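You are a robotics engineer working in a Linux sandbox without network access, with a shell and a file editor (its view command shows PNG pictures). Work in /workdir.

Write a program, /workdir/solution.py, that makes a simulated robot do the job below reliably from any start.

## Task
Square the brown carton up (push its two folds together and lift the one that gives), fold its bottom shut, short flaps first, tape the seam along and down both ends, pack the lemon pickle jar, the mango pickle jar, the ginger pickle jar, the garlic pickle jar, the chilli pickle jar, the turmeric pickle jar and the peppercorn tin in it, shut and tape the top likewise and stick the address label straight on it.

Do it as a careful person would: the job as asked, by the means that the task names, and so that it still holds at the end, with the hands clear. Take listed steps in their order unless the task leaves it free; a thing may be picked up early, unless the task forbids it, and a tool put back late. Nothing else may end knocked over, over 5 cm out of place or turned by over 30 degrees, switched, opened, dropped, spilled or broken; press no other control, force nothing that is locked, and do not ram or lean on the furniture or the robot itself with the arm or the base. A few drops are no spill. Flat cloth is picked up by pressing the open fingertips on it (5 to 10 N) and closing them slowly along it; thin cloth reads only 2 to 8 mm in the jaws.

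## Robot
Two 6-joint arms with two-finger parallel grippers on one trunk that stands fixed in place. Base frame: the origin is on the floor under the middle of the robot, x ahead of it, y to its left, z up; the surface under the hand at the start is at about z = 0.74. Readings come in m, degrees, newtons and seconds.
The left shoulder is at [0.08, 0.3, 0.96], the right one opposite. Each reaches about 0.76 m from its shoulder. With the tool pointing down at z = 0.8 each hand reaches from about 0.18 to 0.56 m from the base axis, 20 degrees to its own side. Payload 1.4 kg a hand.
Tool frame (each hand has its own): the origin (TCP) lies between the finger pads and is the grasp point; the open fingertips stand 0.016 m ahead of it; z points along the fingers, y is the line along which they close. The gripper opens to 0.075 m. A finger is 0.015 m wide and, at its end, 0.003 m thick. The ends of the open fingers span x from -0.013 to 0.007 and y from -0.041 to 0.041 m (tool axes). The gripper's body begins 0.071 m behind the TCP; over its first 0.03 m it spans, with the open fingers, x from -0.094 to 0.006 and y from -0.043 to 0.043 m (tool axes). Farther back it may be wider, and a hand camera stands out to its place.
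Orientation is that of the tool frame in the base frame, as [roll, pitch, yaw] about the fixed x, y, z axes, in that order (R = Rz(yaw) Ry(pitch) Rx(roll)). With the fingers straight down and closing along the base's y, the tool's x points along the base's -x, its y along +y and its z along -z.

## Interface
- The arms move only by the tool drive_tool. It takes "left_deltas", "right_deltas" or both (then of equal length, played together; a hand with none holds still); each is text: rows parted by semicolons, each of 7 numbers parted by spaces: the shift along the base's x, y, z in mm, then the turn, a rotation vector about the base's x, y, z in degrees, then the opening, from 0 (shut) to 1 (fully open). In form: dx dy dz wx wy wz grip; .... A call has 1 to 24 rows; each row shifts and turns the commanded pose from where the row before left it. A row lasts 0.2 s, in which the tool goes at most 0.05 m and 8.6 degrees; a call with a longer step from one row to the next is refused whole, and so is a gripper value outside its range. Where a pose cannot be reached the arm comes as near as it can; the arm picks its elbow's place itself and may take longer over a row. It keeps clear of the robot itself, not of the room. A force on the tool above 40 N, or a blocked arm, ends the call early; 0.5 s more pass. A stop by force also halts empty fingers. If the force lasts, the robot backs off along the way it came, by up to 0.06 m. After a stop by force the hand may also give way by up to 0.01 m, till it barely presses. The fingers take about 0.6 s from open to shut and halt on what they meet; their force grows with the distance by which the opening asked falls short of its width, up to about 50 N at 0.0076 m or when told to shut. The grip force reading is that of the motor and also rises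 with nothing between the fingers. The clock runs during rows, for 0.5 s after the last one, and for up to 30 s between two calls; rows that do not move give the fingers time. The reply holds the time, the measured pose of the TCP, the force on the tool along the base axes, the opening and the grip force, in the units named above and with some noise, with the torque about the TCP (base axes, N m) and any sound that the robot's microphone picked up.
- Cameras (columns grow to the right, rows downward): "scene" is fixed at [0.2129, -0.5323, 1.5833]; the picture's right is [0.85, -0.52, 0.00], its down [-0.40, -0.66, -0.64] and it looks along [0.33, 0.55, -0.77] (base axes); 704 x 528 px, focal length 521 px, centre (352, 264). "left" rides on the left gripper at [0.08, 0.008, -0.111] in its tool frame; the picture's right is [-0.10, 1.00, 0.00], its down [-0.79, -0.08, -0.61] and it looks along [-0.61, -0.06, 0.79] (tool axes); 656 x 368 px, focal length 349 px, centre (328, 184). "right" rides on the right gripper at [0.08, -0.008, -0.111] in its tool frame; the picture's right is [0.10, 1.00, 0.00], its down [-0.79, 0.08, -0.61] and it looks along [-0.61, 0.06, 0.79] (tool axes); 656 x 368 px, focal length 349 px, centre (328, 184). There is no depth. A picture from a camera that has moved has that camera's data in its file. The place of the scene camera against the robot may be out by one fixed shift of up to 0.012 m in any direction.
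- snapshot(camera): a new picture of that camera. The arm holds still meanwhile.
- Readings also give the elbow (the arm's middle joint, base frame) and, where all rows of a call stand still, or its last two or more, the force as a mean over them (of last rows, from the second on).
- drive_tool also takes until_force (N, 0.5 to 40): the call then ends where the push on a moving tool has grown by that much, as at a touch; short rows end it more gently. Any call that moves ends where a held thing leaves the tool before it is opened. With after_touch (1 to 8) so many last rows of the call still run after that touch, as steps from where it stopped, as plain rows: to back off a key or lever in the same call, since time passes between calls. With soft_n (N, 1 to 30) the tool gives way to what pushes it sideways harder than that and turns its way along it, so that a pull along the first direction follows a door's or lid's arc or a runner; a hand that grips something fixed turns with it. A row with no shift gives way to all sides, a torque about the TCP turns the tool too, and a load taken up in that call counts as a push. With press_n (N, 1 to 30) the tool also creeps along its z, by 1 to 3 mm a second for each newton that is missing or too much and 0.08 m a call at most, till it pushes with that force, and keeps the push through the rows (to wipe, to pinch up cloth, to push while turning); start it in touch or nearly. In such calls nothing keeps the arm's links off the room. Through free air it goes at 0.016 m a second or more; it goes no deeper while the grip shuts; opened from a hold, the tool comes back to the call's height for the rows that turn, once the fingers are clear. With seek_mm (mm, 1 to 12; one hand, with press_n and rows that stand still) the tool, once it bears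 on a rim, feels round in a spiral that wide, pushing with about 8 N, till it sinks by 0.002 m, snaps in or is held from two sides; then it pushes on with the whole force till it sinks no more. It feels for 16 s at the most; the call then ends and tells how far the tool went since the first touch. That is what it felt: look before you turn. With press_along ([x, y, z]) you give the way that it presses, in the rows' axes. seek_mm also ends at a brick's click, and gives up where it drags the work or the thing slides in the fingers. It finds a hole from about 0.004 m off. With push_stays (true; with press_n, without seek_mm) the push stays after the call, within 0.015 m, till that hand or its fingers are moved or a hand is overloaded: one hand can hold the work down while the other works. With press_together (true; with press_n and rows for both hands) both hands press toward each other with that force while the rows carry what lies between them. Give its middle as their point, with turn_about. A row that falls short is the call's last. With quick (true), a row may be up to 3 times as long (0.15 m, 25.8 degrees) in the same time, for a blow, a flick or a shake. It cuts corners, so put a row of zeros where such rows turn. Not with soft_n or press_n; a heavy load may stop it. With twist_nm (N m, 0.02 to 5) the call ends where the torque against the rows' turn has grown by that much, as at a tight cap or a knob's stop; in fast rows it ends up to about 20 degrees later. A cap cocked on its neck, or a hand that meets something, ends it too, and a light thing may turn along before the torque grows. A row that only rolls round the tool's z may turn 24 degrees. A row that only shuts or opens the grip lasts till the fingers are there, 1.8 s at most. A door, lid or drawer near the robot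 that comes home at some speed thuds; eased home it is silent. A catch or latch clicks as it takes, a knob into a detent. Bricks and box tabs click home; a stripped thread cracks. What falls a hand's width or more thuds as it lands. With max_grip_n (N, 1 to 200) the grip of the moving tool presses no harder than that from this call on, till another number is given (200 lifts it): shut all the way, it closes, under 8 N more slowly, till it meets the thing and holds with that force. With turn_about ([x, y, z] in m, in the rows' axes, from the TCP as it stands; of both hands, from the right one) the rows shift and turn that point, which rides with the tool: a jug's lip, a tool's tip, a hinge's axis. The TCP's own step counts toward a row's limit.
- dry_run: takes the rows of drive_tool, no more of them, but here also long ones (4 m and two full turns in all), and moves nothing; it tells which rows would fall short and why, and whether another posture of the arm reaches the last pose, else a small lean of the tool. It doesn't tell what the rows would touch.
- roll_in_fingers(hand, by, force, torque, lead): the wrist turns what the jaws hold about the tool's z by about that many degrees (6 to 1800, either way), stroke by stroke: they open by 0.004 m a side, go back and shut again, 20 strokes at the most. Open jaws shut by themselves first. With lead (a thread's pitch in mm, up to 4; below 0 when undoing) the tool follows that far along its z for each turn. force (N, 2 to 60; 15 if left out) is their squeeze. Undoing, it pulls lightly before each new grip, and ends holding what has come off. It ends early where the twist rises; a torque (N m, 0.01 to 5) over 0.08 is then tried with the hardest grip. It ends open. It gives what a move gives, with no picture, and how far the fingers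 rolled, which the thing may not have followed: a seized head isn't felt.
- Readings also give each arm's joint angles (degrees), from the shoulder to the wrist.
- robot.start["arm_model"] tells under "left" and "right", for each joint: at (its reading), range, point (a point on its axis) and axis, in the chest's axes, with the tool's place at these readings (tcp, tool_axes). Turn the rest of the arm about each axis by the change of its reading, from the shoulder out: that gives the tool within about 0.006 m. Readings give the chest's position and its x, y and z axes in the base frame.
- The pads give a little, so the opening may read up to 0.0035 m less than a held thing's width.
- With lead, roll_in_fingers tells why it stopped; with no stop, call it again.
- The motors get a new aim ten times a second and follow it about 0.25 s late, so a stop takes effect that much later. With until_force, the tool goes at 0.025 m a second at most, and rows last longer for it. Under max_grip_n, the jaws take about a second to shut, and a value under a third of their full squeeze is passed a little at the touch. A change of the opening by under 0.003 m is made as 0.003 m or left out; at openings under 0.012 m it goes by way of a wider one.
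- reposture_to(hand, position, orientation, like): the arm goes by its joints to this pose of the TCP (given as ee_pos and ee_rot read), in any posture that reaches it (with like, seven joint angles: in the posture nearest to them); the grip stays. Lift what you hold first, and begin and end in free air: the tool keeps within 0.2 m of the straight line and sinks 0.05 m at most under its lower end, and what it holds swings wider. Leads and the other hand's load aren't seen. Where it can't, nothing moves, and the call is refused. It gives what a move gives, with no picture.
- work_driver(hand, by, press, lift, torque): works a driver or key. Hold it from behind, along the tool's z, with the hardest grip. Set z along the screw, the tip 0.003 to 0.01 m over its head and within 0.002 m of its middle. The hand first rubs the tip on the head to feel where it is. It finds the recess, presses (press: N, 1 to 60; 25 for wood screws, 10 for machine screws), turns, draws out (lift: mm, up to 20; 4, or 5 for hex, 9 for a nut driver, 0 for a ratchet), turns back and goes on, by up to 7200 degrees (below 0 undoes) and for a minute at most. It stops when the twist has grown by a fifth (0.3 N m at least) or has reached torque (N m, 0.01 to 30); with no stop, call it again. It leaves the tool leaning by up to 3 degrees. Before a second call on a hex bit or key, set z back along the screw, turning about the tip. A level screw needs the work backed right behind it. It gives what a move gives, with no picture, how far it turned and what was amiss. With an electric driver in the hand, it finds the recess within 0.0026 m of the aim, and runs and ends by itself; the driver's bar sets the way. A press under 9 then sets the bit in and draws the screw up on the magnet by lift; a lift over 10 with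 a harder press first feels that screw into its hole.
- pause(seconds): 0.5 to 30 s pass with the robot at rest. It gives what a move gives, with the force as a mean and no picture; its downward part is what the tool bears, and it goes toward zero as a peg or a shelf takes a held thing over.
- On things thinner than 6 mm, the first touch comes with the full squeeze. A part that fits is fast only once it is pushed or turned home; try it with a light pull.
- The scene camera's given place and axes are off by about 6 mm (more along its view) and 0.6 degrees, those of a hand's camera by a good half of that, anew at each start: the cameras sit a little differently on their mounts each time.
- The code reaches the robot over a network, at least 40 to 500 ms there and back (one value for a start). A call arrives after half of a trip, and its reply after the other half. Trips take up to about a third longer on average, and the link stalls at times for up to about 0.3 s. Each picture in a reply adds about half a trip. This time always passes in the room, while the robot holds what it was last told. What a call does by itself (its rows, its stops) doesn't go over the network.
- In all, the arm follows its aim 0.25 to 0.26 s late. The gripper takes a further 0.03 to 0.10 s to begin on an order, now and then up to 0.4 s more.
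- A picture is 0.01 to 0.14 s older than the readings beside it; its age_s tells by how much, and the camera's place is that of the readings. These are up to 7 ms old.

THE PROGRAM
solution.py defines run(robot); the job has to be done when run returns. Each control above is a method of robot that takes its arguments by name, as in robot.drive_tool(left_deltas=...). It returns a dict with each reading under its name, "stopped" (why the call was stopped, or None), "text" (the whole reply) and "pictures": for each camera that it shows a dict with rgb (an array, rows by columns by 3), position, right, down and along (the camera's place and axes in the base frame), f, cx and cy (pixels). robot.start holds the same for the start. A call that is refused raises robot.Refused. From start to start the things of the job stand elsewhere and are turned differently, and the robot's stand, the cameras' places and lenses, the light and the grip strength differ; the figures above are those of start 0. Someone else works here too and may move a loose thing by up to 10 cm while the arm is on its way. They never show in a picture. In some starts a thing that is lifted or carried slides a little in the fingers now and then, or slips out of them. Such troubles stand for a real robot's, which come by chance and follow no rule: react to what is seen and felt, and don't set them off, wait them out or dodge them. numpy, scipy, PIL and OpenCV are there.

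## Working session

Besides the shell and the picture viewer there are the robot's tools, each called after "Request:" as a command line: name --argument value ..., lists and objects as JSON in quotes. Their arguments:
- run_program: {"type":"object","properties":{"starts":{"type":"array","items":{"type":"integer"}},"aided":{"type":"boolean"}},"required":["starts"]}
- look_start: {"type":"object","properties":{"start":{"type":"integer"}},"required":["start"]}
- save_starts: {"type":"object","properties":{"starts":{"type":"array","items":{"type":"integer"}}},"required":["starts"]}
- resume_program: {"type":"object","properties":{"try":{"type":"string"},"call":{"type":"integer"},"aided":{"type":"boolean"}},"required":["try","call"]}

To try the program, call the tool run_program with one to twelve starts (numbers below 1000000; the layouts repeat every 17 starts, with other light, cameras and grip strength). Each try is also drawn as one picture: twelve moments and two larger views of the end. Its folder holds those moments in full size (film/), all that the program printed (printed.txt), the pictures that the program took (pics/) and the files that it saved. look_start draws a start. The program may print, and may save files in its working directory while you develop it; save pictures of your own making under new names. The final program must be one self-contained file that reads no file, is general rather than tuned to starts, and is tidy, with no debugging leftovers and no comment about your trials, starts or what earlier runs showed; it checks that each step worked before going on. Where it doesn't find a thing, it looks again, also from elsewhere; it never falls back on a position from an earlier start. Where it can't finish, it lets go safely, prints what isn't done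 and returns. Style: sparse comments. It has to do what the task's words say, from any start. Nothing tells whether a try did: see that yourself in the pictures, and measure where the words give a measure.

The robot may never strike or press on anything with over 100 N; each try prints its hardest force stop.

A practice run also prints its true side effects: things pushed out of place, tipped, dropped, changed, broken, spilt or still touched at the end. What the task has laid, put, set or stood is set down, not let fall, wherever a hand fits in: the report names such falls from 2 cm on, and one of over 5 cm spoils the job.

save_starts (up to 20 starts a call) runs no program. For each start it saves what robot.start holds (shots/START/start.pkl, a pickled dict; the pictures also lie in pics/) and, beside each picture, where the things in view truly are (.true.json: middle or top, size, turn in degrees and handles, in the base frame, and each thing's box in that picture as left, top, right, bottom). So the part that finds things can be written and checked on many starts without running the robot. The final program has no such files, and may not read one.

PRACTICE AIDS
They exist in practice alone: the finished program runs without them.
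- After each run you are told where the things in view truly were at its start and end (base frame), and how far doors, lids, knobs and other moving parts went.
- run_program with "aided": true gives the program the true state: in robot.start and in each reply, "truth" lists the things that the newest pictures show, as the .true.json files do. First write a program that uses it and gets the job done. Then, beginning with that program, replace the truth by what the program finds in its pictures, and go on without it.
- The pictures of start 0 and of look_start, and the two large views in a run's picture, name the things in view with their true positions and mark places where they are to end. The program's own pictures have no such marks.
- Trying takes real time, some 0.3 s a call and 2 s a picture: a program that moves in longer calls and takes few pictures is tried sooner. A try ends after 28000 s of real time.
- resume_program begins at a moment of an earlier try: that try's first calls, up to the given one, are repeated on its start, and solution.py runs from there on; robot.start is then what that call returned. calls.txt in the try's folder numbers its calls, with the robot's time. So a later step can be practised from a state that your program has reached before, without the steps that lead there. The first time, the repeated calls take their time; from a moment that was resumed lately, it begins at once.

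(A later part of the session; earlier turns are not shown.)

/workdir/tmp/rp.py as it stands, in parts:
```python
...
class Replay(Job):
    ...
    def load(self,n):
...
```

View /workdir/tmp/m101b.png

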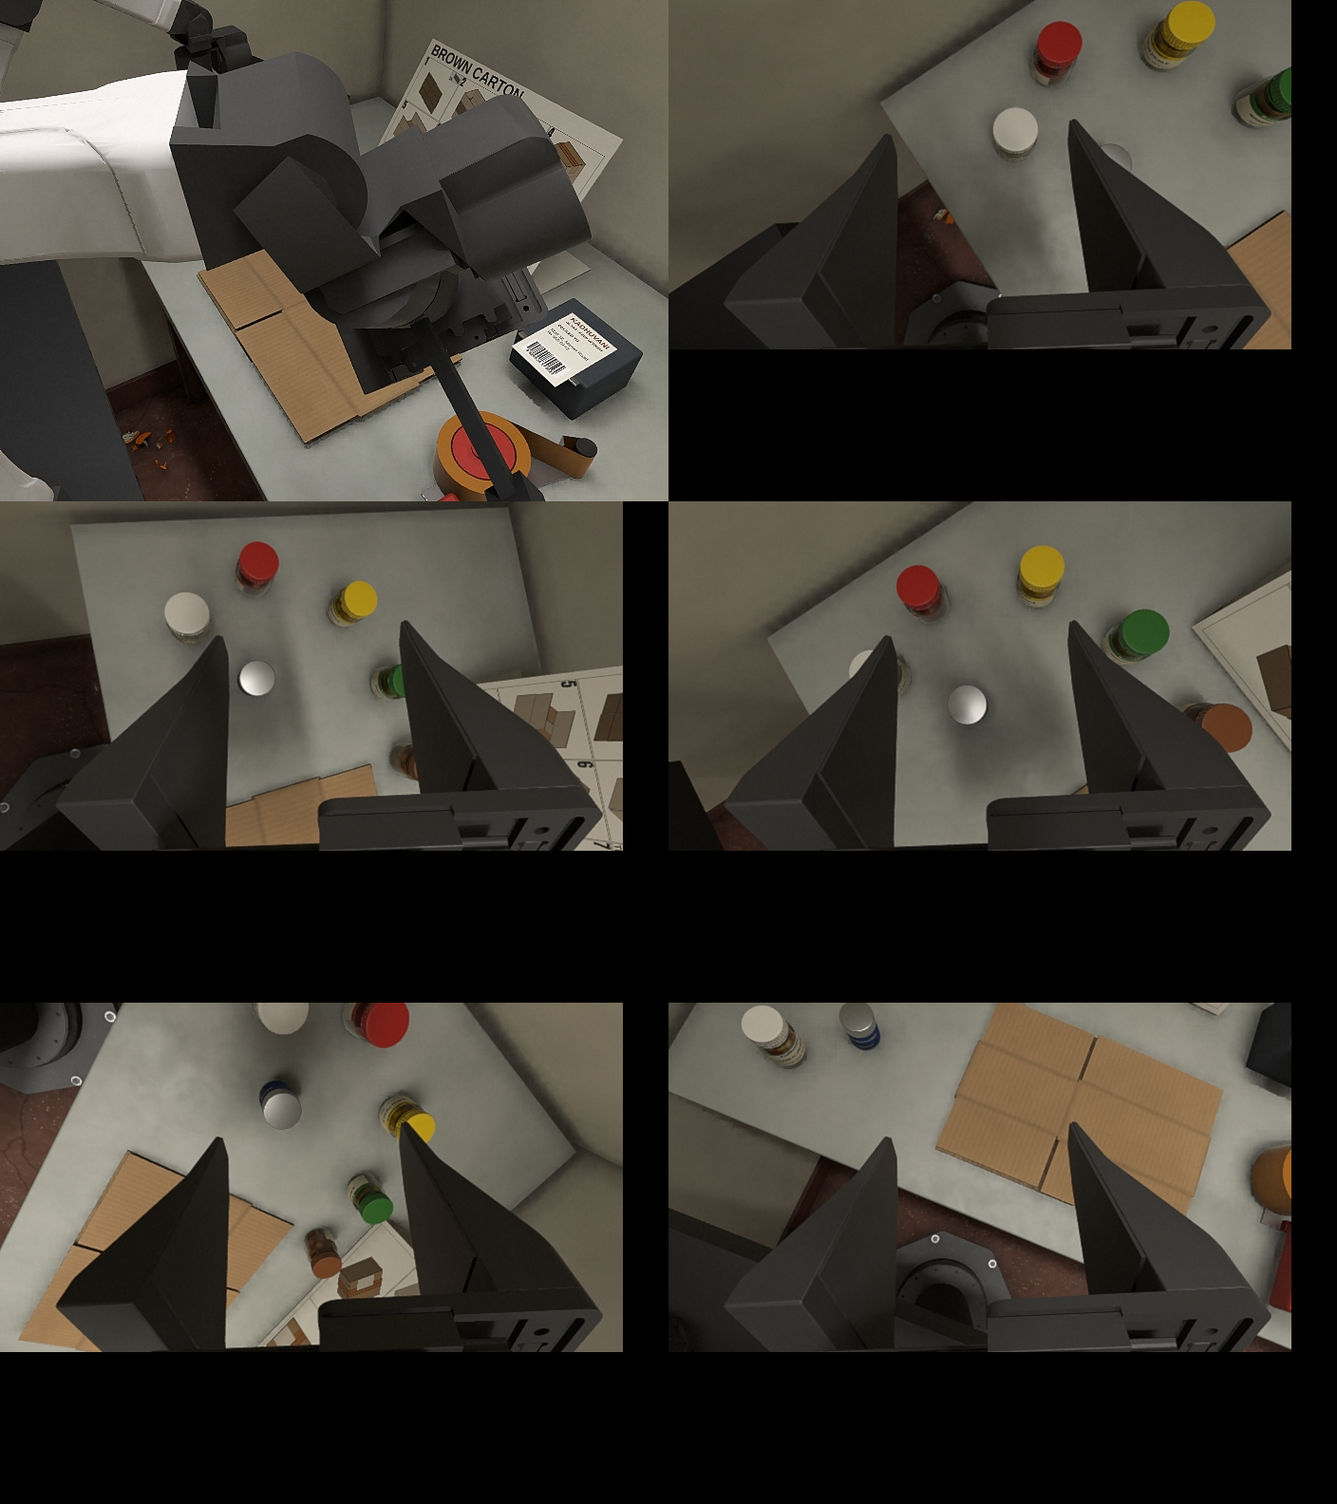

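```bash
cd /workdir; sed -n 1,195p dev/job.py; sed -n 782,850p dev/job.py
```

```text
from eyes import *


class Goods(Eyes):
    """Moving the jars and the tin."""

    def others(self, name):
        return [top for key, top in self.jars.items() if key != name]

    def way_to(self, hand, name, lean, top=None):
        deep = -0.005 if name == TIN and not lean else 0.003
        return jar_grip(hand, self.jars[name] if top is None else top, lean, deep, self.others(name), self.furniture())

    def take(self, hand, name, lean):
        """Lifts one of the goods and returns the tool's height over its foot, or None if it has to be tried anew."""
        top, path = self.jars[name], self.way_to(hand, name, lean)[1]
        self.travel({hand: path[0]}, grip={hand: 1}, rest=1)
        seen = self.check_lid(hand, name)
        self.report('lid', name, seen, top, lean)
        if seen is None:
            self.locate(name)
            seen = self.jars[name]
        if np.linalg.norm(seen - top) < 0.018 and self.way_to(hand, name, lean)[0] > 0.3:
            return self.lift(hand, name, path, seen - top)
        self.jars[name] = seen

    def lift(self, hand, name, path, shift=0 * X):
        top = self.jars[name]
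        if np.linalg.norm(self.aim[hand].p - path[0].p) > 0.02:
            self.travel({OTHER[hand]: WATCH[OTHER[hand]], hand: path[0]}, grip={hand: 1})
        bias = shift + self.settle(hand, path[1].shifted(shift), 1)
        self.go({hand: path[2].shifted(bias)}, speed=0.08)
        self.jaws(hand, 0, 30)
        height = self.pose[hand].p[2] - TABLE
        self.undo = lambda: self.put(hand, name, path, top, height)
        del self.jars[name]
        self.go({hand: [loaded(hand, path[2].shifted(bias + up * Z), 2 * Z) for up in (0.01, 0.09)]}, speed=0.07, rest=1)
        if self.width[hand] < 0.035:
            raise Trouble('the %s is not in the jaws' % name)
        self.held[hand] = moved(Pose(r=path[2].r.T), np.array([[0, 0, -0.015, 0.027], [0, 0, 0.025 - height, 0.03]]))
        return height

    def put(self, hand, name, path, top, height):
        low = Pose(top * vec(1, 1, 0) + (TABLE + height) * Z, path[2].r)
        self.travel({hand: low.shifted(0.1 * Z)})
        bias = self.settle(hand, low.shifted(0.02 * Z), 1, 0.15)
        self.go({hand: low.shifted(bias - 0.003 * Z)}, speed=0.05, rest=1)
        self.jaws(hand, 1)
        self.jars[name], self.undo, self.held = top, None, {}
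        self.go({hand: [path[1], path[0]]}, speed=0.15)

    def in_the_way(self, name, balls):
        return [key for key, gap in zip(self.jars, jar_gaps(balls, list(self.jars.values()))) if key != name and gap < 0.009]

    def ways_up(self, name, frame):
        """Ways to stand a toppled jar up, or to lay it down the right way round for that, each with its cost and the room it takes."""
        blocks, (half, radius) = self.furniture(), SIZES[name][:2]
        tops = [top for top in (self.jars[name], *self.free_places(name, reserved=False)[::4])
                if any(jar_grip(hand, top, lean, 0.003, [], blocks)[0] > 0.55 for hand in (L, R) for lean in LEANS)]

        def way(hand, low):
            path = [low.shifted(up * Z - back * low.r[:, 2]) for up, back in ((0.07, 0.04), (0.025, 0.03), (0, 0))]
            merit = roominess(hand, path, [], blocks)
            return Way(path, swept(hand, path), 0.8 * (merit < 0.55)) if merit > 0.2 else None

        def goals(upright):
            for top, turn in itertools.product(tops, (0, 35, -35, 70, -70, 90, -90) if upright else (90, -90, 110, -110, 75, -75)):
                x, y, toward = *top[:2], bearing(top - foot(L)) + turn
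                side = Pose((x, y, TABLE + radius), tool_axes(-heading(toward), -Z))
                later = [] if upright else [way(L, side.turned(rot(Z, slip)) @ side_grips([45])[0]) for slip in (-10, 10)]
                if all(later):
                    yield top, level(x, y, TABLE + half, toward) if upright else side, [[(*side.p, 0.032)], *(step.room for step in later)]

        def finish(hand, grip, pick, places):
            ways, least = [], len(self.in_the_way(name, pick.room))
            for top, goal, more in places:
                put = way(hand, goal @ grip)
                if put:
                    room = np.vstack([pick.room, put.room, *more])
                    ways.append((put.cost + len(self.in_the_way(name, room)), room, (hand, pick.path, put.path, top, radius + grip.p @ frame.r[2])))
                    if ways[-1][0] <= least:
                        break
            return sorted(ways, key=lambda way: way[0])[:1]

        for upright, leans, detour in ((True, (45, 35, 55), 0), (False, (70, 90, 110, 125, 140), 1.2)):
            picks = [(pick.cost + 0.01 * abs(skew) + detour, hand, grip, pick)
                     for skew, hand, grip in itertools.product((0, 18, -18), (L, R), side_grips(leans))
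                     for pick in [way(hand, frame.turned(rot(Z, skew)) @ grip)] if pick]
            places = list(goals(upright)) if picks else []
            for cost, hand, grip, pick in sorted(picks, key=lambda pick: pick[0] + len(self.in_the_way(name, pick[3].room)))[:8]:
                yield from ((cost + more, room, plan) for more, room, plan in finish(hand, grip, pick, places))

    def stand_again(self, name, frame):
        """Takes the next step toward standing a toppled jar up; False if there is no way."""
        for _, room, (hand, up, down_again, top, height) in sorted(self.ways_up(name, frame), key=lambda way: way[0]):
            if not self.in_the_way(name, room):
                above = self.lift(hand, name, up) - height
                self.put(hand, name, down_again, top, down_again[2].p[2] - TABLE + above)
                return True
            if any(self.relocate(other, avoid=room) for other in self.in_the_way(name, room)):
                return True
        return False

    def rake(self, name, frame):
        """Rolls a toppled jar a little toward the open table under the fingertips, or makes room for that; False if there is no way."""
        crest, way = frame.p + (SIZES[name][1] - 0.003) * Z, (vec(0.43, 0.3, 0) - frame.p) * vec(1, 1, 0)
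        for yaw, lean in itertools.product((0, 25, -25, 45), LEANS) if np.linalg.norm(way) > 0.05 else ():
            axes = down(bearing(crest - foot(L)) + yaw, lean)
            path = [tip_pose(crest + along * unit(way) + up * Z, axes) for along, up in ((-0.016, 0.04), (-0.016, 0), (0.025, 0), (0.025, 0.04))]
            if roominess(L, path, [], self.furniture(), opening=0.026) > 0.1:
                room = np.vstack([swept(L, path, 0.026), (*frame.p + 0.025 * unit(way), 0.026)])
                if self.in_the_way(name, room):
                    return any(self.relocate(other, avoid=room) for other in self.in_the_way(name, room))
                self.travel({L: path[0]}, grip={L: 0.35})
                bias = self.settle(L, path[0], 1)
                self.go({L: [loaded(L, pose.shifted(bias), -force * Z) for pose, force in zip(path[1:], (3, 3, 0))]}, speed=0.04)
                return True
        return False

    def locate(self, name):
        for _ in range(12):
            frame = self.find_jar(name)
            if frame is None:
                return
            self.jars[name] = vec(*frame.p[:2], TOPS[name])
            self.fence()
            if not self.stand_again(name, frame) and not self.rake(name, frame):
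                self.make_way(name)
        del self.jars[name]
        raise Trouble('the %s cannot be stood up again' % name)

    def free_places(self, name, avoid=NO_BALLS, reserved=True):
        """Where one of the goods may be set down, the handiest for the left hand first."""
        spots = plane(0.315, 0.63, -0.1, min(0.445, self.edge - 0.04), TOPS[name], 0.02).reshape(-1, 3)
        room = np.linalg.norm((spots[:, None] - list(self.jars.values()))[..., :2], axis=2).min(1)
        room = np.minimum(room, jar_gaps(avoid, spots) + 0.053)
        blocks = self.furniture() + reserved * self.reserved
        clear = clearance(spots[:, None] * vec(1, 1, 0) + (TABLE + 0.01) * Z, np.zeros(1), blocks) > 0.04
        reach = np.linalg.norm((spots - foot(L))[:, :2], axis=1)
        cost = 3 * np.maximum(reach - 0.46, 0) + np.maximum(0.085 - room, 0) + 0.2 * np.abs(spots[:, 1] - 0.4) - 0.2 * reach
        good = clear & (room > 0.066) & (reach < 0.62)
        return spots[good][np.argsort(cost[good])]

    def relocate(self, name, then=None, avoid=NO_BALLS, hands=(L, R)):
        """Moves one of the goods to a free place, where it can `then` be taken at that lean; False if there is no way."""
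        for hand, lean in itertools.product(hands, LEANS):
            if self.way_to(hand, name, lean)[0] > 0.45:
                for top in self.free_places(name, avoid, hand == L)[:60]:
                    merit, path = self.way_to(hand, name, lean, top)
                    if merit > 0.55 and (then is None or self.way_to(L, name, then, top)[0] > 0.6):
                        self.travel({OTHER[hand]: WATCH[OTHER[hand]]})
                        height = self.take(hand, name, lean)
                        if height:
                            self.put(hand, name, path, top, height)
                        return True
        return False

    def make_way(self, name):
        """Moves the neighbour that most hinders the left hand on its way to one of the goods."""
        top = self.jars[name]
        lane = np.array([(*top + d * unit((foot(L) - top) * vec(1, 1, 0)), 0.028) for d in (0.03, 0.07, 0.11, 0.15)])
        for other in sorted(set(self.jars) - {name}, key=lambda other: np.linalg.norm(self.jars[other] - lane[1, :3])):
            if self.given_way[name, other] < 2 and self.relocate(other, avoid=lane, hands=[L]):
                self.given_way[name, other] += 1
                return
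        raise Trouble('there is no room to take the %s' % name)

    def tidy(self, *zones):
        """Moves the goods out of these blocks, and from where the carton is to be worked on."""
        self.reserved = [beyond(0.11 * Y, -Y), (level(*PACKING[:2], TABLE, PACKING[2]), vec(0.13, 0.1, 1)), *zones]
        for name in GOODS:
            if name not in self.jars and name not in self.packed:
                self.locate(name)
        for _ in range(20):
            self.fence()
            names = [name for name, top in self.jars.items() if clearance(top[None], np.zeros(1), self.reserved) < 0.033]
            if not names:
                return
            names.sort(key=lambda name: -np.linalg.norm(self.jars[name] - foot(L)))
            if not any(self.relocate(name, hands=[hand]) for hand in (L, R) for name in names):
                self.make_way(names[-1])
        raise Trouble('the goods stay in the way')

    def fetch(self, name, lean):
        for _ in range(10):
            self.fence()
            if self.way_to(L, name, lean)[0] > 0.45:
                height = self.take(L, name, lean)
                if height:
                    return height
            elif not self.relocate(name, lean):
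                self.make_way(name)
        raise Trouble('the %s cannot be taken' % name)

    def stow(self, name, x, y, entry, lean, camera):
    def recover(self):
        """Sets down what is held, lets go and draws both hands clear."""
        self.go({h: self.pose[h] for h in (L, R)}, rest=2)
        held = [h for h in (L, R) if self.undo and self.width[h] > 0.015 and not self.grip[h]]
        self.go({h: self.aim[h] for h in (L, R)}, grip={h: np.clip(self.width[h] / 0.075 + 0.15, 0.4, 1) for h in (L, R) if h not in held})
        self.go({h: self.aim[h].shifted(max(0.0, min(0.08, 1.05 - self.aim[h].p[2])) * Z - 0.03 * self.aim[h].r[:, 2]) for h in (L, R)}, speed=0.1)
        for h in (L, R):
            self.place(h, self.aim[h])
        if held:
            self.undo()
        self.undo, self.held = None, {}
        if self.guesses:
            self.watch()

    def survives(self, action):
        try:
            action(self)
            return True
        except (Trouble, self.robot.Refused) as trouble:
            print('Trouble:', trouble)
            return False

    def attempt(self, step):
        for _ in range(5):
            if self.survives(step):
                return True
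            self.survives(Job.recover)
        return False

    def let_go(self):
        self.survives(lambda job: job.travel(WATCH))


STEPS = [('look the table over', Job.survey), ('square the carton up', Job.square), ('stand it bottom up', Job.stand_up),
         ('lay the tape gun ready', Job.ready_gun), ('fold the short bottom flaps', Job.fold_short), ('fold the long bottom flaps', Job.fold_long),
         ('tape the bottom', Job.tape), ('turn the carton over', Job.turn_over), ('pack the goods', Job.pack), ('fold the top', Job.fold_top),
         ('tape the top', Job.tape), ('put the tape gun back', Job.return_gun), ('stick the label on', Job.stick_label),
         ('press the label down', Job.press_label)]


def run(robot):
    job = Job(robot)
    for k, (_, step) in enumerate(STEPS):
        if not job.attempt(step):
            job.let_go()
            print('Not done: %s.' % ', '.join(what for what, _ in STEPS[k:]))
            return
    print('Done: the carton is packed, taped and labelled.')
```

```bash
cd /workdir; cmp solution.py tmp/solution_116.py && cat > solution.py <<'E'
def run(robot):
    print(robot.start['text'])
    for cam in ('left', 'scene'):
        r = robot.snapshot(camera=cam)
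        for t in r.get('truth') or []:
            if 'jar' in str(t) or 'tin' in str(t):
                print(cam, t)
E
```

```text
(no output)
```

Request:
resume_program --try "116_start101" --call 59 --aided true

```text
start 101: the program ran to its end; ended at 85 s after 2 calls; force stops 0; side effects: pc turmeric is still touched; picture: runs/117_start101/film.png
truly, at the start (base frame, m): brown carton middle [0.485, 0.03, 0.742], turned -90.0 degrees; lemon pickle jar middle [0.614, 0.384, 0.775], turned -97.0 degrees; brown carton inside top [0.443, 0.03, 0.823], turned -90.0 degrees; mango pickle jar middle [0.659, 0.267, 0.775], turned -32.0 degrees; ginger pickle jar middle [0.664, 0.148, 0.775], turned 95.0 degrees; garlic pickle jar middle [0.4, 0.392, 0.775], turned -12.0 degrees; chilli pickle jar middle [0.47, 0.221, 0.775], turned 180.0 degrees; turmeric pickle jar middle [0.373, 0.186, 0.775], turned 87.0 degrees; peppercorn tin middle [0.652, -0.042, 0.766], turned -121.0 degrees; address label middle [0.7, -0.31, 0.815], turned -90.0 degrees; brown carton back bottom flap middle [0.396, -0.13, 0.751], turned to 0.0 degrees (shut 90.0, open 0.0); brown carton front bottom flap middle [0.396, 0.03, 0.742], turned to 0.0 degrees (shut 90.0, open 0.0); brown carton left bottom flap middle [0.4, 0.06, 0.748], turned to 0.0 degrees (shut 90.0, open 0.0); brown carton right bottom flap middle [0.4, -0.16, 0.745], turned to -0.0 degrees (shut 90.0, open 0.0); brown carton back wall middle [0.485, -0.13, 0.751], turned to 178.0 degrees (shut 90.0, open 0.0); brown carton left wall middle [0.485, 0.06, 0.748], turned to 2.0 degrees (shut 90.0, open 0.0)
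truly, at the end (base frame, m): brown carton middle [0.485, 0.03, 0.742], turned -90.0 degrees; lemon pickle jar middle [0.614, 0.384, 0.775], turned -97.0 degrees; brown carton inside top [0.443, 0.03, 0.823], turned -90.0 degrees; mango pickle jar middle [0.659, 0.267, 0.775], turned -32.0 degrees; ginger pickle jar middle [0.664, 0.148, 0.775], turned 95.0 degrees; garlic pickle jar middle [0.4, 0.392, 0.775], turned -12.0 degrees; chilli pickle jar middle [0.492, 0.444, 0.775], turned -152.0 degrees; turmeric pickle jar middle [0.433, 0.3, 0.826], turned 107.0 degrees; peppercorn tin middle [0.453, 0.318, 0.766], turned -71.0 degrees; address label middle [0.7, -0.31, 0.815], turned -90.0 degrees; brown carton left bottom flap middle [0.4, 0.06, 0.748], turned to 0.0 degrees (shut 90.0, open 0.0); brown carton left wall middle [0.485, 0.06, 0.748], turned to 2.0 degrees (shut 90.0, open 0.0); brown carton front bottom flap middle [0.396, 0.03, 0.742], turned to 0.0 degrees (shut 90.0, open 0.0); brown carton left top flap middle [0.57, 0.06, 0.748], turned to 0.0 degrees (shut 90.0, open 0.0); brown carton front top flap middle [0.574, 0.03, 0.742], turned to 0.0 degrees (shut 90.0, open 0.0); red tape gun middle [0.484, -0.37, 0.769], turned 0.0 degrees
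truly, parts that move: brown carton back bottom flap turns from 90 (shut) to 0 (open) degrees: 0 at the start, 0 to 0 on the way, 0 at the end; brown carton front bottom flap turns from 90 (shut) to 0 (open) degrees: 0 at the start, 0 to 0 on the way, 0 at the end; brown carton left bottom flap turns from 90 (shut) to 0 (open) degrees: 0 at the start, 0 to 0 on the way, 0 at the end; brown carton right bottom flap turns from 90 (shut) to 0 (open) degrees: -0 at the start, -0 to -0 on the way, -0 at the end; brown carton back wall turns from 90 (shut) to 0 (open) degrees: 178 at the start, 178 to 178 on the way, 178 at the end; brown carton left wall turns from 90 (shut) to 0 (open) degrees: 2 at the start, 2 to 2 on the way, 2 at the end; brown carton right wall turns from 90 (shut) to 0 (open) degrees: 2 at the start, 2 to 2 on the way, 2 at the end; brown carton right top flap turns from 90 (shut) to 0 (open) degrees: -0 at the start, -0 to -0 on the way, -0 at the end
les: [0.8, 36.1, 0.0, 87.8, 56.2, 91.6, -1.4]
left_elbow: [0.2359, 0.297, 1.1729]
right_ee_pos: [0.4037, -0.398, 1.0956]
right_ee_rot: [-144.3, 30.5, -93.7]
right_wrist_force: [-0.2, 0.0, 0.2]
right_moment: [-0.06, -0.02, -0.01]
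right_width: 0.0
right_gripper_force: 44.4
right_joint angles: [-26.5, -4.8, 0.0, 91.0, 65.3, 52.7, -93.0]
right_elbow: [0.0579, -0.2991, 1.2231]
left joints allow a turn about the tool's z of: [120.0, -120.0]
chest position: [-0.0005, -0.0003, 0.9601]
chest axes: [[1.0, 0.0, 0.0006], [0.0, 1.0, 0.0004], [-0.0006, -0.0004, 1.0]]
left {'name': 'lemon pickle jar', 'centre': [0.614, 0.384, 0.775], 'size': [0.05, 0.05, 0.07], 'yaw': -97.0, 'tilt': 0, 'foot_top_z': [0.74, 0.81]}
left {'name': 'mango pickle jar', 'centre': [0.659, 0.267, 0.775], 'size': [0.05, 0.05, 0.07], 'yaw': -32.0, 'tilt': 0, 'foot_top_z': [0.74, 0.81]}
left {'name': 'ginger pickle jar', 'centre': [0.664, 0.148, 0.775], 'size': [0.05, 0.05, 0.07], 'yaw': 95.0, 'tilt': 0, 'foot_top_z': [0.74, 0.81]}
left {'name': 'garlic pickle jar', 'centre': [0.4, 0.392, 0.775], 'size': [0.05, 0.05, 0.07], 'yaw': -12.0, 'tilt': 0, 'foot_top_z': [0.74, 0.81]}
left {'name': 'chilli pickle jar', 'centre': [0.492, 0.444, 0.775], 'size': [0.05, 0.05, 0.07], 'yaw': -152.0, 'tilt': 0, 'foot_top_z': [0.74, 0.81]}
left {'name': 'turmeric pickle jar', 'centre': [0.433, 0.3, 0.826], 'size': [0.05, 0.05, 0.07], 'yaw': 107.0, 'tilt': 3, 'foot_top_z': [0.79, 0.862]}
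left {'name': 'peppercorn tin', 'centre': [0.453, 0.318, 0.766], 'size': [0.043, 0.043, 0.052], 'yaw': -71.0, 'tilt': 1, 'foot_top_z': [0.74, 0.792]}
scene {'name': 'lemon pickle jar', 'centre': [0.614, 0.384, 0.775], 'size': [0.05, 0.05, 0.07], 'yaw': -97.0, 'tilt': 0, 'foot_top_z': [0.74, 0.81]}
scene {'name': 'mango pickle jar', 'centre': [0.659, 0.267, 0.775], 'size': [0.05, 0.05, 0.07], 'yaw': -32.0, 'tilt': 0, 'foot_top_z': [0.74, 0.81]}
scene {'name': 'garlic pickle jar', 'centre': [0.4, 0.392, 0.775], 'size': [0.05, 0.05, 0.07], 'yaw': -12.0, 'tilt': 0, 'foot_top_z': [0.74, 0.81]}
scene {'name': 'chilli pickle jar', 'centre': [0.492, 0.444, 0.775], 'size': [0.05, 0.05, 0.07], 'yaw': -152.0, 'tilt': 0, 'foot_top_z': [0.74, 0.81]}
scene {'name': 'turmeric pickle jar', 'centre': [0.433, 0.3, 0.826], 'size': [0.05, 0.05, 0.07], 'yaw': 107.0, 'tilt': 3, 'foot_top_z': [0.79, 0.862]}
scene {'name': 'peppercorn tin', 'centre': [0.453, 0.318, 0.766], 'size': [0.043, 0.043, 0.052], 'yaw': -71.0, 'tilt': 1, 'foot_top_z': [0.74, 0.792]}
```

Request:
resume_program --try "116_start101" --call 33 --aided true

```text
start 101: the program ran to its end; ended at 53 s after 2 calls; force stops 0; side effects: none; picture: runs/118_start101/film.png
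truly, at the start (base frame, m): brown carton middle [0.485, 0.03, 0.742], turned -90.0 degrees; lemon pickle jar middle [0.614, 0.384, 0.775], turned -97.0 degrees; brown carton inside top [0.443, 0.03, 0.823], turned -90.0 degrees; mango pickle jar middle [0.659, 0.267, 0.775], turned -32.0 degrees; ginger pickle jar middle [0.664, 0.148, 0.775], turned 95.0 degrees; garlic pickle jar middle [0.4, 0.392, 0.775], turned -12.0 degrees; chilli pickle jar middle [0.47, 0.221, 0.775], turned 180.0 degrees; turmeric pickle jar middle [0.373, 0.186, 0.775], turned 87.0 degrees; peppercorn tin middle [0.652, -0.042, 0.766], turned -121.0 degrees; address label middle [0.7, -0.31, 0.815], turned -90.0 degrees; brown carton back bottom flap middle [0.396, -0.13, 0.751], turned to 0.0 degrees (shut 90.0, open 0.0); brown carton front bottom flap middle [0.396, 0.03, 0.742], turned to 0.0 degrees (shut 90.0, open 0.0); brown carton left bottom flap middle [0.4, 0.06, 0.748], turned to 0.0 degrees (shut 90.0, open 0.0); brown carton right bottom flap middle [0.4, -0.16, 0.745], turned to -0.0 degrees (shut 90.0, open 0.0); brown carton back wall middle [0.485, -0.13, 0.751], turned to 178.0 degrees (shut 90.0, open 0.0); brown carton left wall middle [0.485, 0.06, 0.748], turned to 2.0 degrees (shut 90.0, open 0.0)
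truly, at the end (base frame, m): lemon pickle jar middle [0.614, 0.384, 0.775], turned -97.0 degrees; brown carton inside top [0.443, 0.03, 0.823], turned -90.0 degrees; mango pickle jar middle [0.659, 0.267, 0.775], turned -32.0 degrees; ginger pickle jar middle [0.664, 0.148, 0.775], turned 95.0 degrees; garlic pickle jar middle [0.4, 0.392, 0.775], turned -12.0 degrees; chilli pickle jar middle [0.47, 0.221, 0.775], turned 180.0 degrees; turmeric pickle jar middle [0.373, 0.186, 0.775], turned 87.0 degrees; peppercorn tin middle [0.517, 0.359, 0.766], turned -69.0 degrees; address label middle [0.7, -0.31, 0.815], turned -90.0 degrees; brown carton left wall middle [0.485, 0.06, 0.748], turned to 2.0 degrees (shut 90.0, open 0.0); brown carton left bottom flap middle [0.4, 0.06, 0.748], turned to 0.0 degrees (shut 90.0, open 0.0); brown carton left top flap middle [0.57, 0.06, 0.748], turned to 0.0 degrees (shut 90.0, open 0.0); red tape gun middle [0.484, -0.37, 0.769], turned 0.0 degrees; brown carton front bottom flap middle [0.396, 0.03, 0.742], turned to 0.0 degrees (shut 90.0, open 0.0); brown carton right bottom flap middle [0.4, -0.16, 0.745], turned to -0.0 degrees (shut 90.0, open 0.0); brown carton right wall middle [0.485, -0.16, 0.745], turned to 2.0 degrees (shut 90.0, open 0.0)
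truly, parts that move: brown carton back bottom flap turns from 90 (shut) to 0 (open) degrees: 0 at the start, 0 to 0 on the way, 0 at the end; brown carton front bottom flap turns from 90 (shut) to 0 (open) degrees: 0 at the start, 0 to 0 on the way, 0 at the end; brown carton left bottom flap turns from 90 (shut) to 0 (open) degrees: 0 at the start, 0 to 0 on the way, 0 at the end; brown carton right bottom flap turns from 90 (shut) to 0 (open) degrees: -0 at the start, -0 to -0 on the way, -0 at the end; brown carton back wall turns from 90 (shut) to 0 (open) degrees: 178 at the start, 178 to 178 on the way, 178 at the end; brown carton left wall turns from 90 (shut) to 0 (open) degrees: 2 at the start, 2 to 2 on the way, 2 at the end; brown carton right wall turns from 90 (shut) to 0 (open) degrees: 2 at the start, 2 to 2 on the way, 2 at the end; brown carton right top flap turns from 90 (shut) to 0 (open) degrees: -0 at the start, -0 to -0 on the way, -0 at the end
, 0.8858]
left_ee_rot: [176.8, 39.1, -160.0]
left_wrist_force: [1.2, 0.1, -3.2]
left_moment: [0.1, -0.09, -0.01]
left_width: 0.075
left_gripper_force: 0.0
left_joint angles: [-1.3, 12.2, 0.0, 119.0, 12.1, 104.7, 14.9]
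left_elbow: [0.1359, 0.302, 1.2179]
right_ee_pos: [0.4044, -0.3982, 1.096]
right_ee_rot: [-144.2, 30.4, -93.6]
right_wrist_force: [0.2, -0.3, 0.8]
right_moment: [-0.06, -0.02, -0.01]
right_width: 0.0
right_gripper_force: 44.4
right_joint angles: [-26.5, -4.7, 0.0, 90.9, 65.3, 52.8, -93.0]
right_elbow: [0.0579, -0.2991, 1.2231]
left joints allow a turn about the tool's z of: [140.0, -100.0]
chest position: [0.0, 0.0, 0.9601]
chest axes: [[1.0, 0.0, 0.0], [0.0, 1.0, 0.0], [0.0, 0.0, 1.0]]
left {'name': 'lemon pickle jar', 'centre': [0.614, 0.384, 0.775], 'size': [0.05, 0.05, 0.07], 'yaw': -97.0, 'tilt': 0, 'foot_top_z': [0.74, 0.81]}
left {'name': 'mango pickle jar', 'centre': [0.659, 0.267, 0.775], 'size': [0.05, 0.05, 0.07], 'yaw': -32.0, 'tilt': 0, 'foot_top_z': [0.74, 0.81]}
left {'name': 'ginger pickle jar', 'centre': [0.664, 0.148, 0.775], 'size': [0.05, 0.05, 0.07], 'yaw': 95.0, 'tilt': 0, 'foot_top_z': [0.74, 0.81]}
left {'name': 'chilli pickle jar', 'centre': [0.47, 0.221, 0.775], 'size': [0.05, 0.05, 0.07], 'yaw': 180.0, 'tilt': 0, 'foot_top_z': [0.74, 0.81]}
left {'name': 'turmeric pickle jar', 'centre': [0.373, 0.186, 0.775], 'size': [0.05, 0.05, 0.07], 'yaw': 87.0, 'tilt': 0, 'foot_top_z': [0.74, 0.81]}
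left {'name': 'peppercorn tin', 'centre': [0.517, 0.359, 0.766], 'size': [0.043, 0.043, 0.052], 'yaw': -69.0, 'tilt': 0, 'foot_top_z': [0.74, 0.792]}
scene {'name': 'lemon pickle jar', 'centre': [0.614, 0.384, 0.775], 'size': [0.05, 0.05, 0.07], 'yaw': -97.0, 'tilt': 0, 'foot_top_z': [0.74, 0.81]}
scene {'name': 'mango pickle jar', 'centre': [0.659, 0.267, 0.775], 'size': [0.05, 0.05, 0.07], 'yaw': -32.0, 'tilt': 0, 'foot_top_z': [0.74, 0.81]}
scene {'name': 'ginger pickle jar', 'centre': [0.664, 0.148, 0.775], 'size': [0.05, 0.05, 0.07], 'yaw': 95.0, 'tilt': 0, 'foot_top_z': [0.74, 0.81]}
scene {'name': 'chilli pickle jar', 'centre': [0.47, 0.221, 0.775], 'size': [0.05, 0.05, 0.07], 'yaw': 180.0, 'tilt': 0, 'foot_top_z': [0.74, 0.81]}
scene {'name': 'turmeric pickle jar', 'centre': [0.373, 0.186, 0.775], 'size': [0.05, 0.05, 0.07], 'yaw': 87.0, 'tilt': 0, 'foot_top_z': [0.74, 0.81]}
scene {'name': 'peppercorn tin', 'centre': [0.517, 0.359, 0.766], 'size': [0.043, 0.043, 0.052], 'yaw': -69.0, 'tilt': 0, 'foot_top_z': [0.74, 0.792]}
```

```bash
cd /workdir; head -8 runs/117_start101/printed.txt; python - <<'E'
import json,numpy as np
P='runs/116_start101/pics/'
def bp(n,u,v,z):
    c=json.load(open(P+n+'.json')); d=np.array(c['along'])+np.array(c['right'])*(u-c['cx'])/c['f']+np.array(c['down'])*(v-c['cy'])/c['f']
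    p=np.array(c['position']); return (p+d*(z-p[2])/d[2]).round(3)
print('044 tin',bp('044_left',1255-656,480-368,0.792),'chilli',bp('044_left',978-656,480-368,0.81),'lemon',bp('044_left',1278-656,615-368,0.81))
print('061 tin',bp('061_left',612,868-736,0.792),'turm',bp('061_left',333,850-736,0.81))
print('081 tin',bp('081_left',957-656,882-736,0.792),'garlic',bp('081_left',1152-656,900-736,0.81))
E
grep -n "def check_lid" -A32 dev/eyes.py; grep -n "def find_jar" -A45 dev/eyes.py
```

```text
clock: 85.1
left_ee_pos: [0.428, 0.3004, 0.8464]
left_ee_rot: [178.4, -0.1, 177.8]
left_wrist_force: [-0.2, -1.2, 33.8]
left_moment: [0.15, -0.05, 0.0]
left_width: 0.046
left_gripper_force: 28.7
left_joint angles: [0.8, 36.1, 0.0, 87.8, 56.2, 91.6, -1.4]
044 tin [0.524 0.363 0.792] chilli [0.464 0.222 0.81 ] lemon [0.627 0.38  0.81 ]
061 tin [0.463 0.32  0.792] turm [0.369 0.189 0.81 ]
081 tin [0.458 0.304 0.792] garlic [0.395 0.388 0.81 ]
229:    def check_lid(self, hand, name):
230-        """Where the lid is that a hand has come over, or None if it is gone."""
231-        view = self.look(hand)
232-        near, seen = lid_near(view, name, self.jars[name]), self.note_lids(view).get(name)
233-        if near is not None and np.linalg.norm(near - self.jars[name]) < 0.02:
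234-            return near
235-        return self.jars[name] if seen is None and name in self.note_lids(self.look('scene')) else seen
236-
237-    def find_jar(self, name):
238-        """Looks round till two views agree on where one of the goods stands; if it has toppled, returns its frame."""
239-        views, tops = [], {}
240-        for pair in self.look_round(L):
241-            views[-1:] = pair
242-            for view in pair:
243-                top = self.note_lids(view, name).get(name)
244-                if top is not None:
245-                    tops[tuple(view.pose.p)] = top
246-                    if sum(np.linalg.norm(top - other) < 0.012 for other in tops.values()) > 1:
247-                        return None
248-        for view in views:
249-            self.hide_goods(view, name)
250-            view.usable[cv2.dilate(silhouette(view, self.carton.quads), np.ones((7, 7))) > 0] = 0
251-        merit, frame = lying(views, SIZES[name], (0.2, 0.72, -0.12, self.edge), self.fixtures[1])
252-        self.report('lying', name, merit, frame)
253-        if merit > (85 if tops else 60):
254-            return frame
255-        if not tops:
256-            raise Trouble('the %s is not to be seen' % name)
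257-
258-    def hide_goods(self, view, but=None):
259-        view.hide([(*(top - Z * low), 0.028) for name, top in self.jars.items() for low in (0.012, 0.045) if name != but])
260-
261-    def find_gun(self, views, guess=None):
237:    def find_jar(self, name):
238-        """Looks round till two views agree on where one of the goods stands; if it has toppled, returns its frame."""
239-        views, tops = [], {}
240-        for pair in self.look_round(L):
241-            views[-1:] = pair
242-            for view in pair:
243-                top = self.note_lids(view, name).get(name)
244-                if top is not None:
245-                    tops[tuple(view.pose.p)] = top
246-                    if sum(np.linalg.norm(top - other) < 0.012 for other in tops.values()) > 1:
247-                        return None
248-        for view in views:
249-            self.hide_goods(view, name)
250-            view.usable[cv2.dilate(silhouette(view, self.carton.quads), np.ones((7, 7))) > 0] = 0
251-        merit, frame = lying(views, SIZES[name], (0.2, 0.72, -0.12, self.edge), self.fixtures[1])
252-        self.report('lying', name, merit, frame)
253-        if merit > (85 if tops else 60):
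254-            return frame
255-        if not tops:
256-            raise Trouble('the %s is not to be seen' % name)
257-
258-    def hide_goods(self, view, but=None):
259-        view.hide([(*(top - Z * low), 0.028) for name, top in self.jars.items() for low in (0.012, 0.045) if name != but])
260-
261-    def find_gun(self, views, guess=None):
262-        for views in itertools.chain([views], self.look_round(R)):
263-            starts = [(*view.on_plane(uv, TOPS['reel'])[:2], yaw) for view in views for _, uv in reels(view) for yaw in range(-180, 180, 15)]
264-            starts += [(*(guess @ REEL)[:2], bearing(guess.r[:, 0]))] if guess else []
265-            if starts:
266-                _, v, share = cover(views, 'crimson', lambda v: gun_solids(gun_by_reel(*v)), starts, (0.008, 0.008, 4), (0.05, 0.05, 30), 1 + len(views) // 4)
267-                self.report('gun', v, share)
268-                if share > 0.7:
269-                    self.gun = gun_by_reel(*v)
270-                    return
271-        raise Trouble('the tape gun is not to be seen')
272-
273-    def seat_of_gun(self):
274-        """The right tool's pose in the frame of the gun that it holds."""
275-        def solids(v):
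276-            return held_solids(self.pose[R] @ handle_grip(*v, X, 0.003).inv())
277-
278-        starts = [(along, 20) for along in np.arange(-0.05, 0.07, 0.01)]
279-        along, slant = cover([self.look(R)], 'warm', solids, starts, (0.004, 3), (0.05, 20), 1)[1]
280-        self.report('seat', along, slant)
281-        return handle_grip(along + 0.008, slant, X, 0.008)
282-
```

```bash
cd /workdir; cp tmp/solution_116.py solution.py; grep -n "def note_lids" -A32 dev/eyes.py; grep -n "def watch" -A22 dev/eyes.py; grep -n "def look_round" -A14 dev/eyes.py; sed -n 195,222p dev/job.py; sed -n 545,556p dev/job.py; grep -n "self.tidy\|self.undo" dev/*.py; grep -n "def go" -A48 dev/motion.py; grep -n "def settle" -A14 dev/motion.py; cat tmp/stub.py; grep -n "def lids" -A30 dev/sight.py
```

```text
215:    def note_lids(self, view, lost=None):
216-        """Returns the goods that a view shows on the table, and takes note of any that has been moved."""
217-        seen, strays = {}, {}
218-        for name, uv in lids(view)[::-1]:
219-            same = [other for other, top in self.jars.items() if view.miss(uv, top) < 0.018]
220-            if same:
221-                seen[same[0]] = view.on_plane(uv, TOPS[same[0]])
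222-            elif name not in self.packed:
223-                strays[name] = view.on_plane(uv, TOPS[name])
224-        for name, top in strays.items():
225-            if name not in seen and (name == lost or np.linalg.norm(top - self.jars.get(name, top)) < 0.125):
226-                self.jars[name] = seen[name] = top
227-        return seen
228-
229-    def check_lid(self, hand, name):
230-        """Where the lid is that a hand has come over, or None if it is gone."""
231-        view = self.look(hand)
232-        near, seen = lid_near(view, name, self.jars[name]), self.note_lids(view).get(name)
233-        if near is not None and np.linalg.norm(near - self.jars[name]) < 0.02:
234-            return near
235-        return self.jars[name] if seen is None and name in self.note_lids(self.look('scene')) else seen
236-
237-    def find_jar(self, name):
238-        """Looks round till two views agree on where one of the goods stands; if it has toppled, returns its frame."""
239-        views, tops = [], {}
240-        for pair in self.look_round(L):
241-            views[-1:] = pair
242-            for view in pair:
243-                top = self.note_lids(view, name).get(name)
244-                if top is not None:
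245-                    tops[tuple(view.pose.p)] = top
246-                    if sum(np.linalg.norm(top - other) < 0.012 for other in tops.values()) > 1:
247-                        return None
337:    def watch(self, *guesses):
338-        """Steps back and sees how the carton stands now; the guesses say what the last move may have made of it."""
339-        self.guesses += guesses
340-        self.travel(WATCH, grip={L: 0, R: 0}, rest=1)
341-        views = [self.look(name) for name in (L, R, 'scene')]
342-        if self.fit_carton(views, self.guesses):
343-            return views
344-        for more in self.look_round(R):
345-            if self.fit_carton(views + more, [guess.moved(guess.place + 0.06 * heading(a)) for guess in self.guesses for a in (0, 90, 180, 270)]):
346-                return views
347-        raise Trouble('the carton does not stand as it should')
348-
349-    def report(self, *what):
350-        pass
171:    def look_round(self, hand):
172-        """Views of a hand's half of the table from one place after another."""
173-        for point, axes in ROUND[hand]:
174-            pose = Pose(vec(*point) + 0.03 * Z, hand_axes(*axes))
175-            if not self.carton or room_for(hand, [pose], [self.carton.bounds]) > 0.02:
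176-                self.travel({OTHER[hand]: WATCH[OTHER[hand]], hand: pose})
177-                yield [self.look(hand), self.look('scene')]
178-
179-    def survey(self):
180-        views = []
181-        for hand in (L, R):
182-            self.place(hand, self.pose[hand])
183-        for pair in zip(SURVEY[L][::-1], SURVEY[R]):
184-            self.travel({h: Pose(point, hand_axes(*axes)) for h, (point, axes) in zip((L, R), pair)}, grip={L: 0, R: 0}, rest=1)
185-            views += [self.hide_arms(self.shoot(h)) for h in (L, R)]
    def stow(self, name, x, y, entry, lean, camera):
        """Lowers one of the goods into the carton well clear of the flaps and the others, and only then moves it up to the wall."""
        height, box = self.fetch(name, lean), self.carton.frame
        low = max(FLOOR, 0.814 - height - 0.0003 * lean)

        def over(along, across, z):
            return Pose((box @ vec(along, across * y, 0)) * vec(1, 1, 0) + (z + height) * Z, down(bearing(box.r @ -camera), lean))

        way_in = [over(0.94 * entry, 0.65, 0.94), over(0.94 * entry, 0.65, 0.85), over(entry, 0.82, 0.832)]
        self.travel({L: way_in[0]})
        self.go({L: way_in[1]}, speed=0.12)
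        bias = self.settle(L, way_in[2])
        self.go({L: [over(entry, 0.82, low + 0.012).shifted(bias), over(x, 1, low + 0.008).shifted(bias)]}, speed=0.06)
        self.go({L: over(x, 1, low - 0.002).shifted(bias)}, speed=0.04, rest=1)
        self.report('stow', name, self.pose[L].p[2] - height, x, y)
        if self.width[L] < 0.035 or self.pose[L].p[2] - height > FLOOR + 0.022:
            self.go({L: way_in[::-1]}, speed=0.12)
            raise Trouble('the %s does not reach the floor of the carton' % name)
        self.jaws(L, (self.width[L] + 0.011) / 0.075)
        self.undo, self.held = None, {}
        self.packed.append(name)
        self.go({L: [over(0.95 * x, 0.95, 0.79).shifted(bias), over(0.8 * x, 0.65, 0.83), over(0.8 * x, 0.65, 0.89)]}, speed=0.12)


class Folding(Goods):
    """Squaring, turning and folding the carton."""

    def pinch(self, hand):
    def pack(self):
        self.tidy()
        self.shift(PACKING)
        for name, slot in zip(GOODS, SLOTS):
            if name not in self.packed:
                before = self.carton
                self.stow(name, *slot)
                self.watch()
                if self.carton.near(before.place, 0.012, 5):
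                    self.carton = before


dev/job.py:35:        self.undo = lambda: self.put(hand, name, path, top, height)
dev/job.py:49:        self.jars[name], self.undo, self.held = top, None, {}
dev/job.py:214:        self.undo, self.held = None, {}
dev/job.py:281:            self.tidy((frame, vec(0.225, 0.13, 1)), (frame @ Pose((0.2, -0.035, 0)), vec(0.05, 0.04, 1)))
dev/job.py:546:        self.tidy()
dev/job.py:599:        self.undo = None
dev/job.py:703:        self.undo = put_back
dev/job.py:708:            self.undo = lambda: put_back(seat)
dev/job.py:785:        held = [h for h in (L, R) if self.undo and self.width[h] > 0.015 and not self.grip[h]]
dev/job.py:791:            self.undo()
dev/job.py:792:        self.undo, self.held = None, {}
98:    def go(self, targets, speed=0.2, turn=38.0, grip=None, rest=0):
99-        """Straight moves through each hand's list of poses, in step with one another."""
100-        targets = {h: [eased(h, p, 4) for p in ([t] if isinstance(t, Pose) else t)] for h, t in targets.items()}
101-        paths, at = {h: [] for h in targets}, self.aim
102-        for k in range(max(len(t) for t in targets.values())):
103-            to = {h: t[min(k, len(t) - 1)] for h, t in targets.items()}
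104-            seconds = max(max(np.linalg.norm(to[h].p - at[h].p) / speed, angle_between(to[h].r, at[h].r) / turn) for h in to)
105-            n = max(1, math.ceil(seconds / 0.2 - 1e-6))
106-            for h in to:
107-                paths[h] += [(at[h].toward(to[h], (i + 1) / n), (grip or {}).get(h, self.grip[h])) for i in range(n)]
108-            at = to
109-        self.play(paths, rest)
110-
111-    def swing(self, targets, grip=None, rest=0, speed=0.22):
112-        """Moves through each hand's list of poses with the joints turning evenly."""
113-        paths = {}
114-        for h, poses in targets.items():
115-            q, paths[h] = ik(h, self.aim[h])[0], []
116-            for pose in [poses] if isinstance(poses, Pose) else poses:
117-                to = ik(h, eased(h, pose, 4))[0]
118-                fine = [fk(h, q + (to - q) * t) for t in np.linspace(0, 1, 13)]
119-                seconds = 12 * max(max(np.linalg.norm(a.p - b.p) / speed, angle_between(a.r, b.r) / 40.0) for a, b in zip(fine, fine[1:]))
120-                n = max(1, math.ceil(seconds / 0.2), math.ceil(np.abs(to - q).max() / 12))
121-                paths[h] += [(fk(h, q + (to - q) * (i + 1) / n), (grip or {}).get(h, self.grip[h])) for i in range(n)]
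122-                q = to
123-        self.play(paths, rest)
124-
125-    def body(self, hand, pose=None):
126-        pose = pose or self.aim[hand]
127-        return np.vstack([moved(pose, self.held.get(hand, NO_BALLS)), all_balls(hand, pose, 0.075 * self.grip[hand])])
128-
129-    def travel(self, targets, grip=None, rest=0):
130-        """Takes the hands to these poses by clear ways, together where they cannot meet."""
131-        targets = {h: eased(h, goal, 4) for h, goal in targets.items()}
132-        for h in self.astray & set(targets):
133-            with contextlib.suppress(self.robot.Refused):
134-                self.place(h, eased(h, self.aim[h], 4))
135-        while targets:
136-            paths, swept = {}, {h: self.body(h) for h in (L, R)}
137-            for h, goal in targets.items():
138-                opening = 0.075 * max(self.grip[h], (grip or {}).get(h, 0))
139-                path = route(h, self.aim[h], goal, self.obstacles(), swept[OTHER[h]], opening, self.held.get(h, NO_BALLS))
140-                if path:
141-                    paths[h], qs = path, [ik(h, pose)[0] for pose in [self.aim[h]] + path]
142-                    swept[h] = np.vstack([self.body(h, fk(h, a + (b - a) * t))[-26:] for a, b in zip(qs, qs[1:]) for t in np.linspace(0, 1, 4)])
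143-            if not paths:
144-                raise Trouble('there is no clear way for the %s hand' % ' or the '.join(targets))
145-            self.swing(paths, grip, rest)
146-            targets = {h: goal for h, goal in targets.items() if h not in paths}
151:    def settle(self, hand, pose, tries=2, speed=0.1):
152-        """Goes to the pose and makes up for what the soft joints leave; returns the offset that this took."""
153-        bias = np.zeros(3)
154-        for k in range(tries + 1):
155-            self.go({hand: pose.shifted(bias)}, speed=speed)
156-            miss = pose.p - self.pose[hand].p
157-            if k == tries or np.linalg.norm(miss) < 0.002:
158-                return bias
159-            bias = bias + 0.85 * miss
import sys; sys.path.insert(0,'/workdir/dev')
from devtools import *
def run(robot): play(robot, troubles=3)
```

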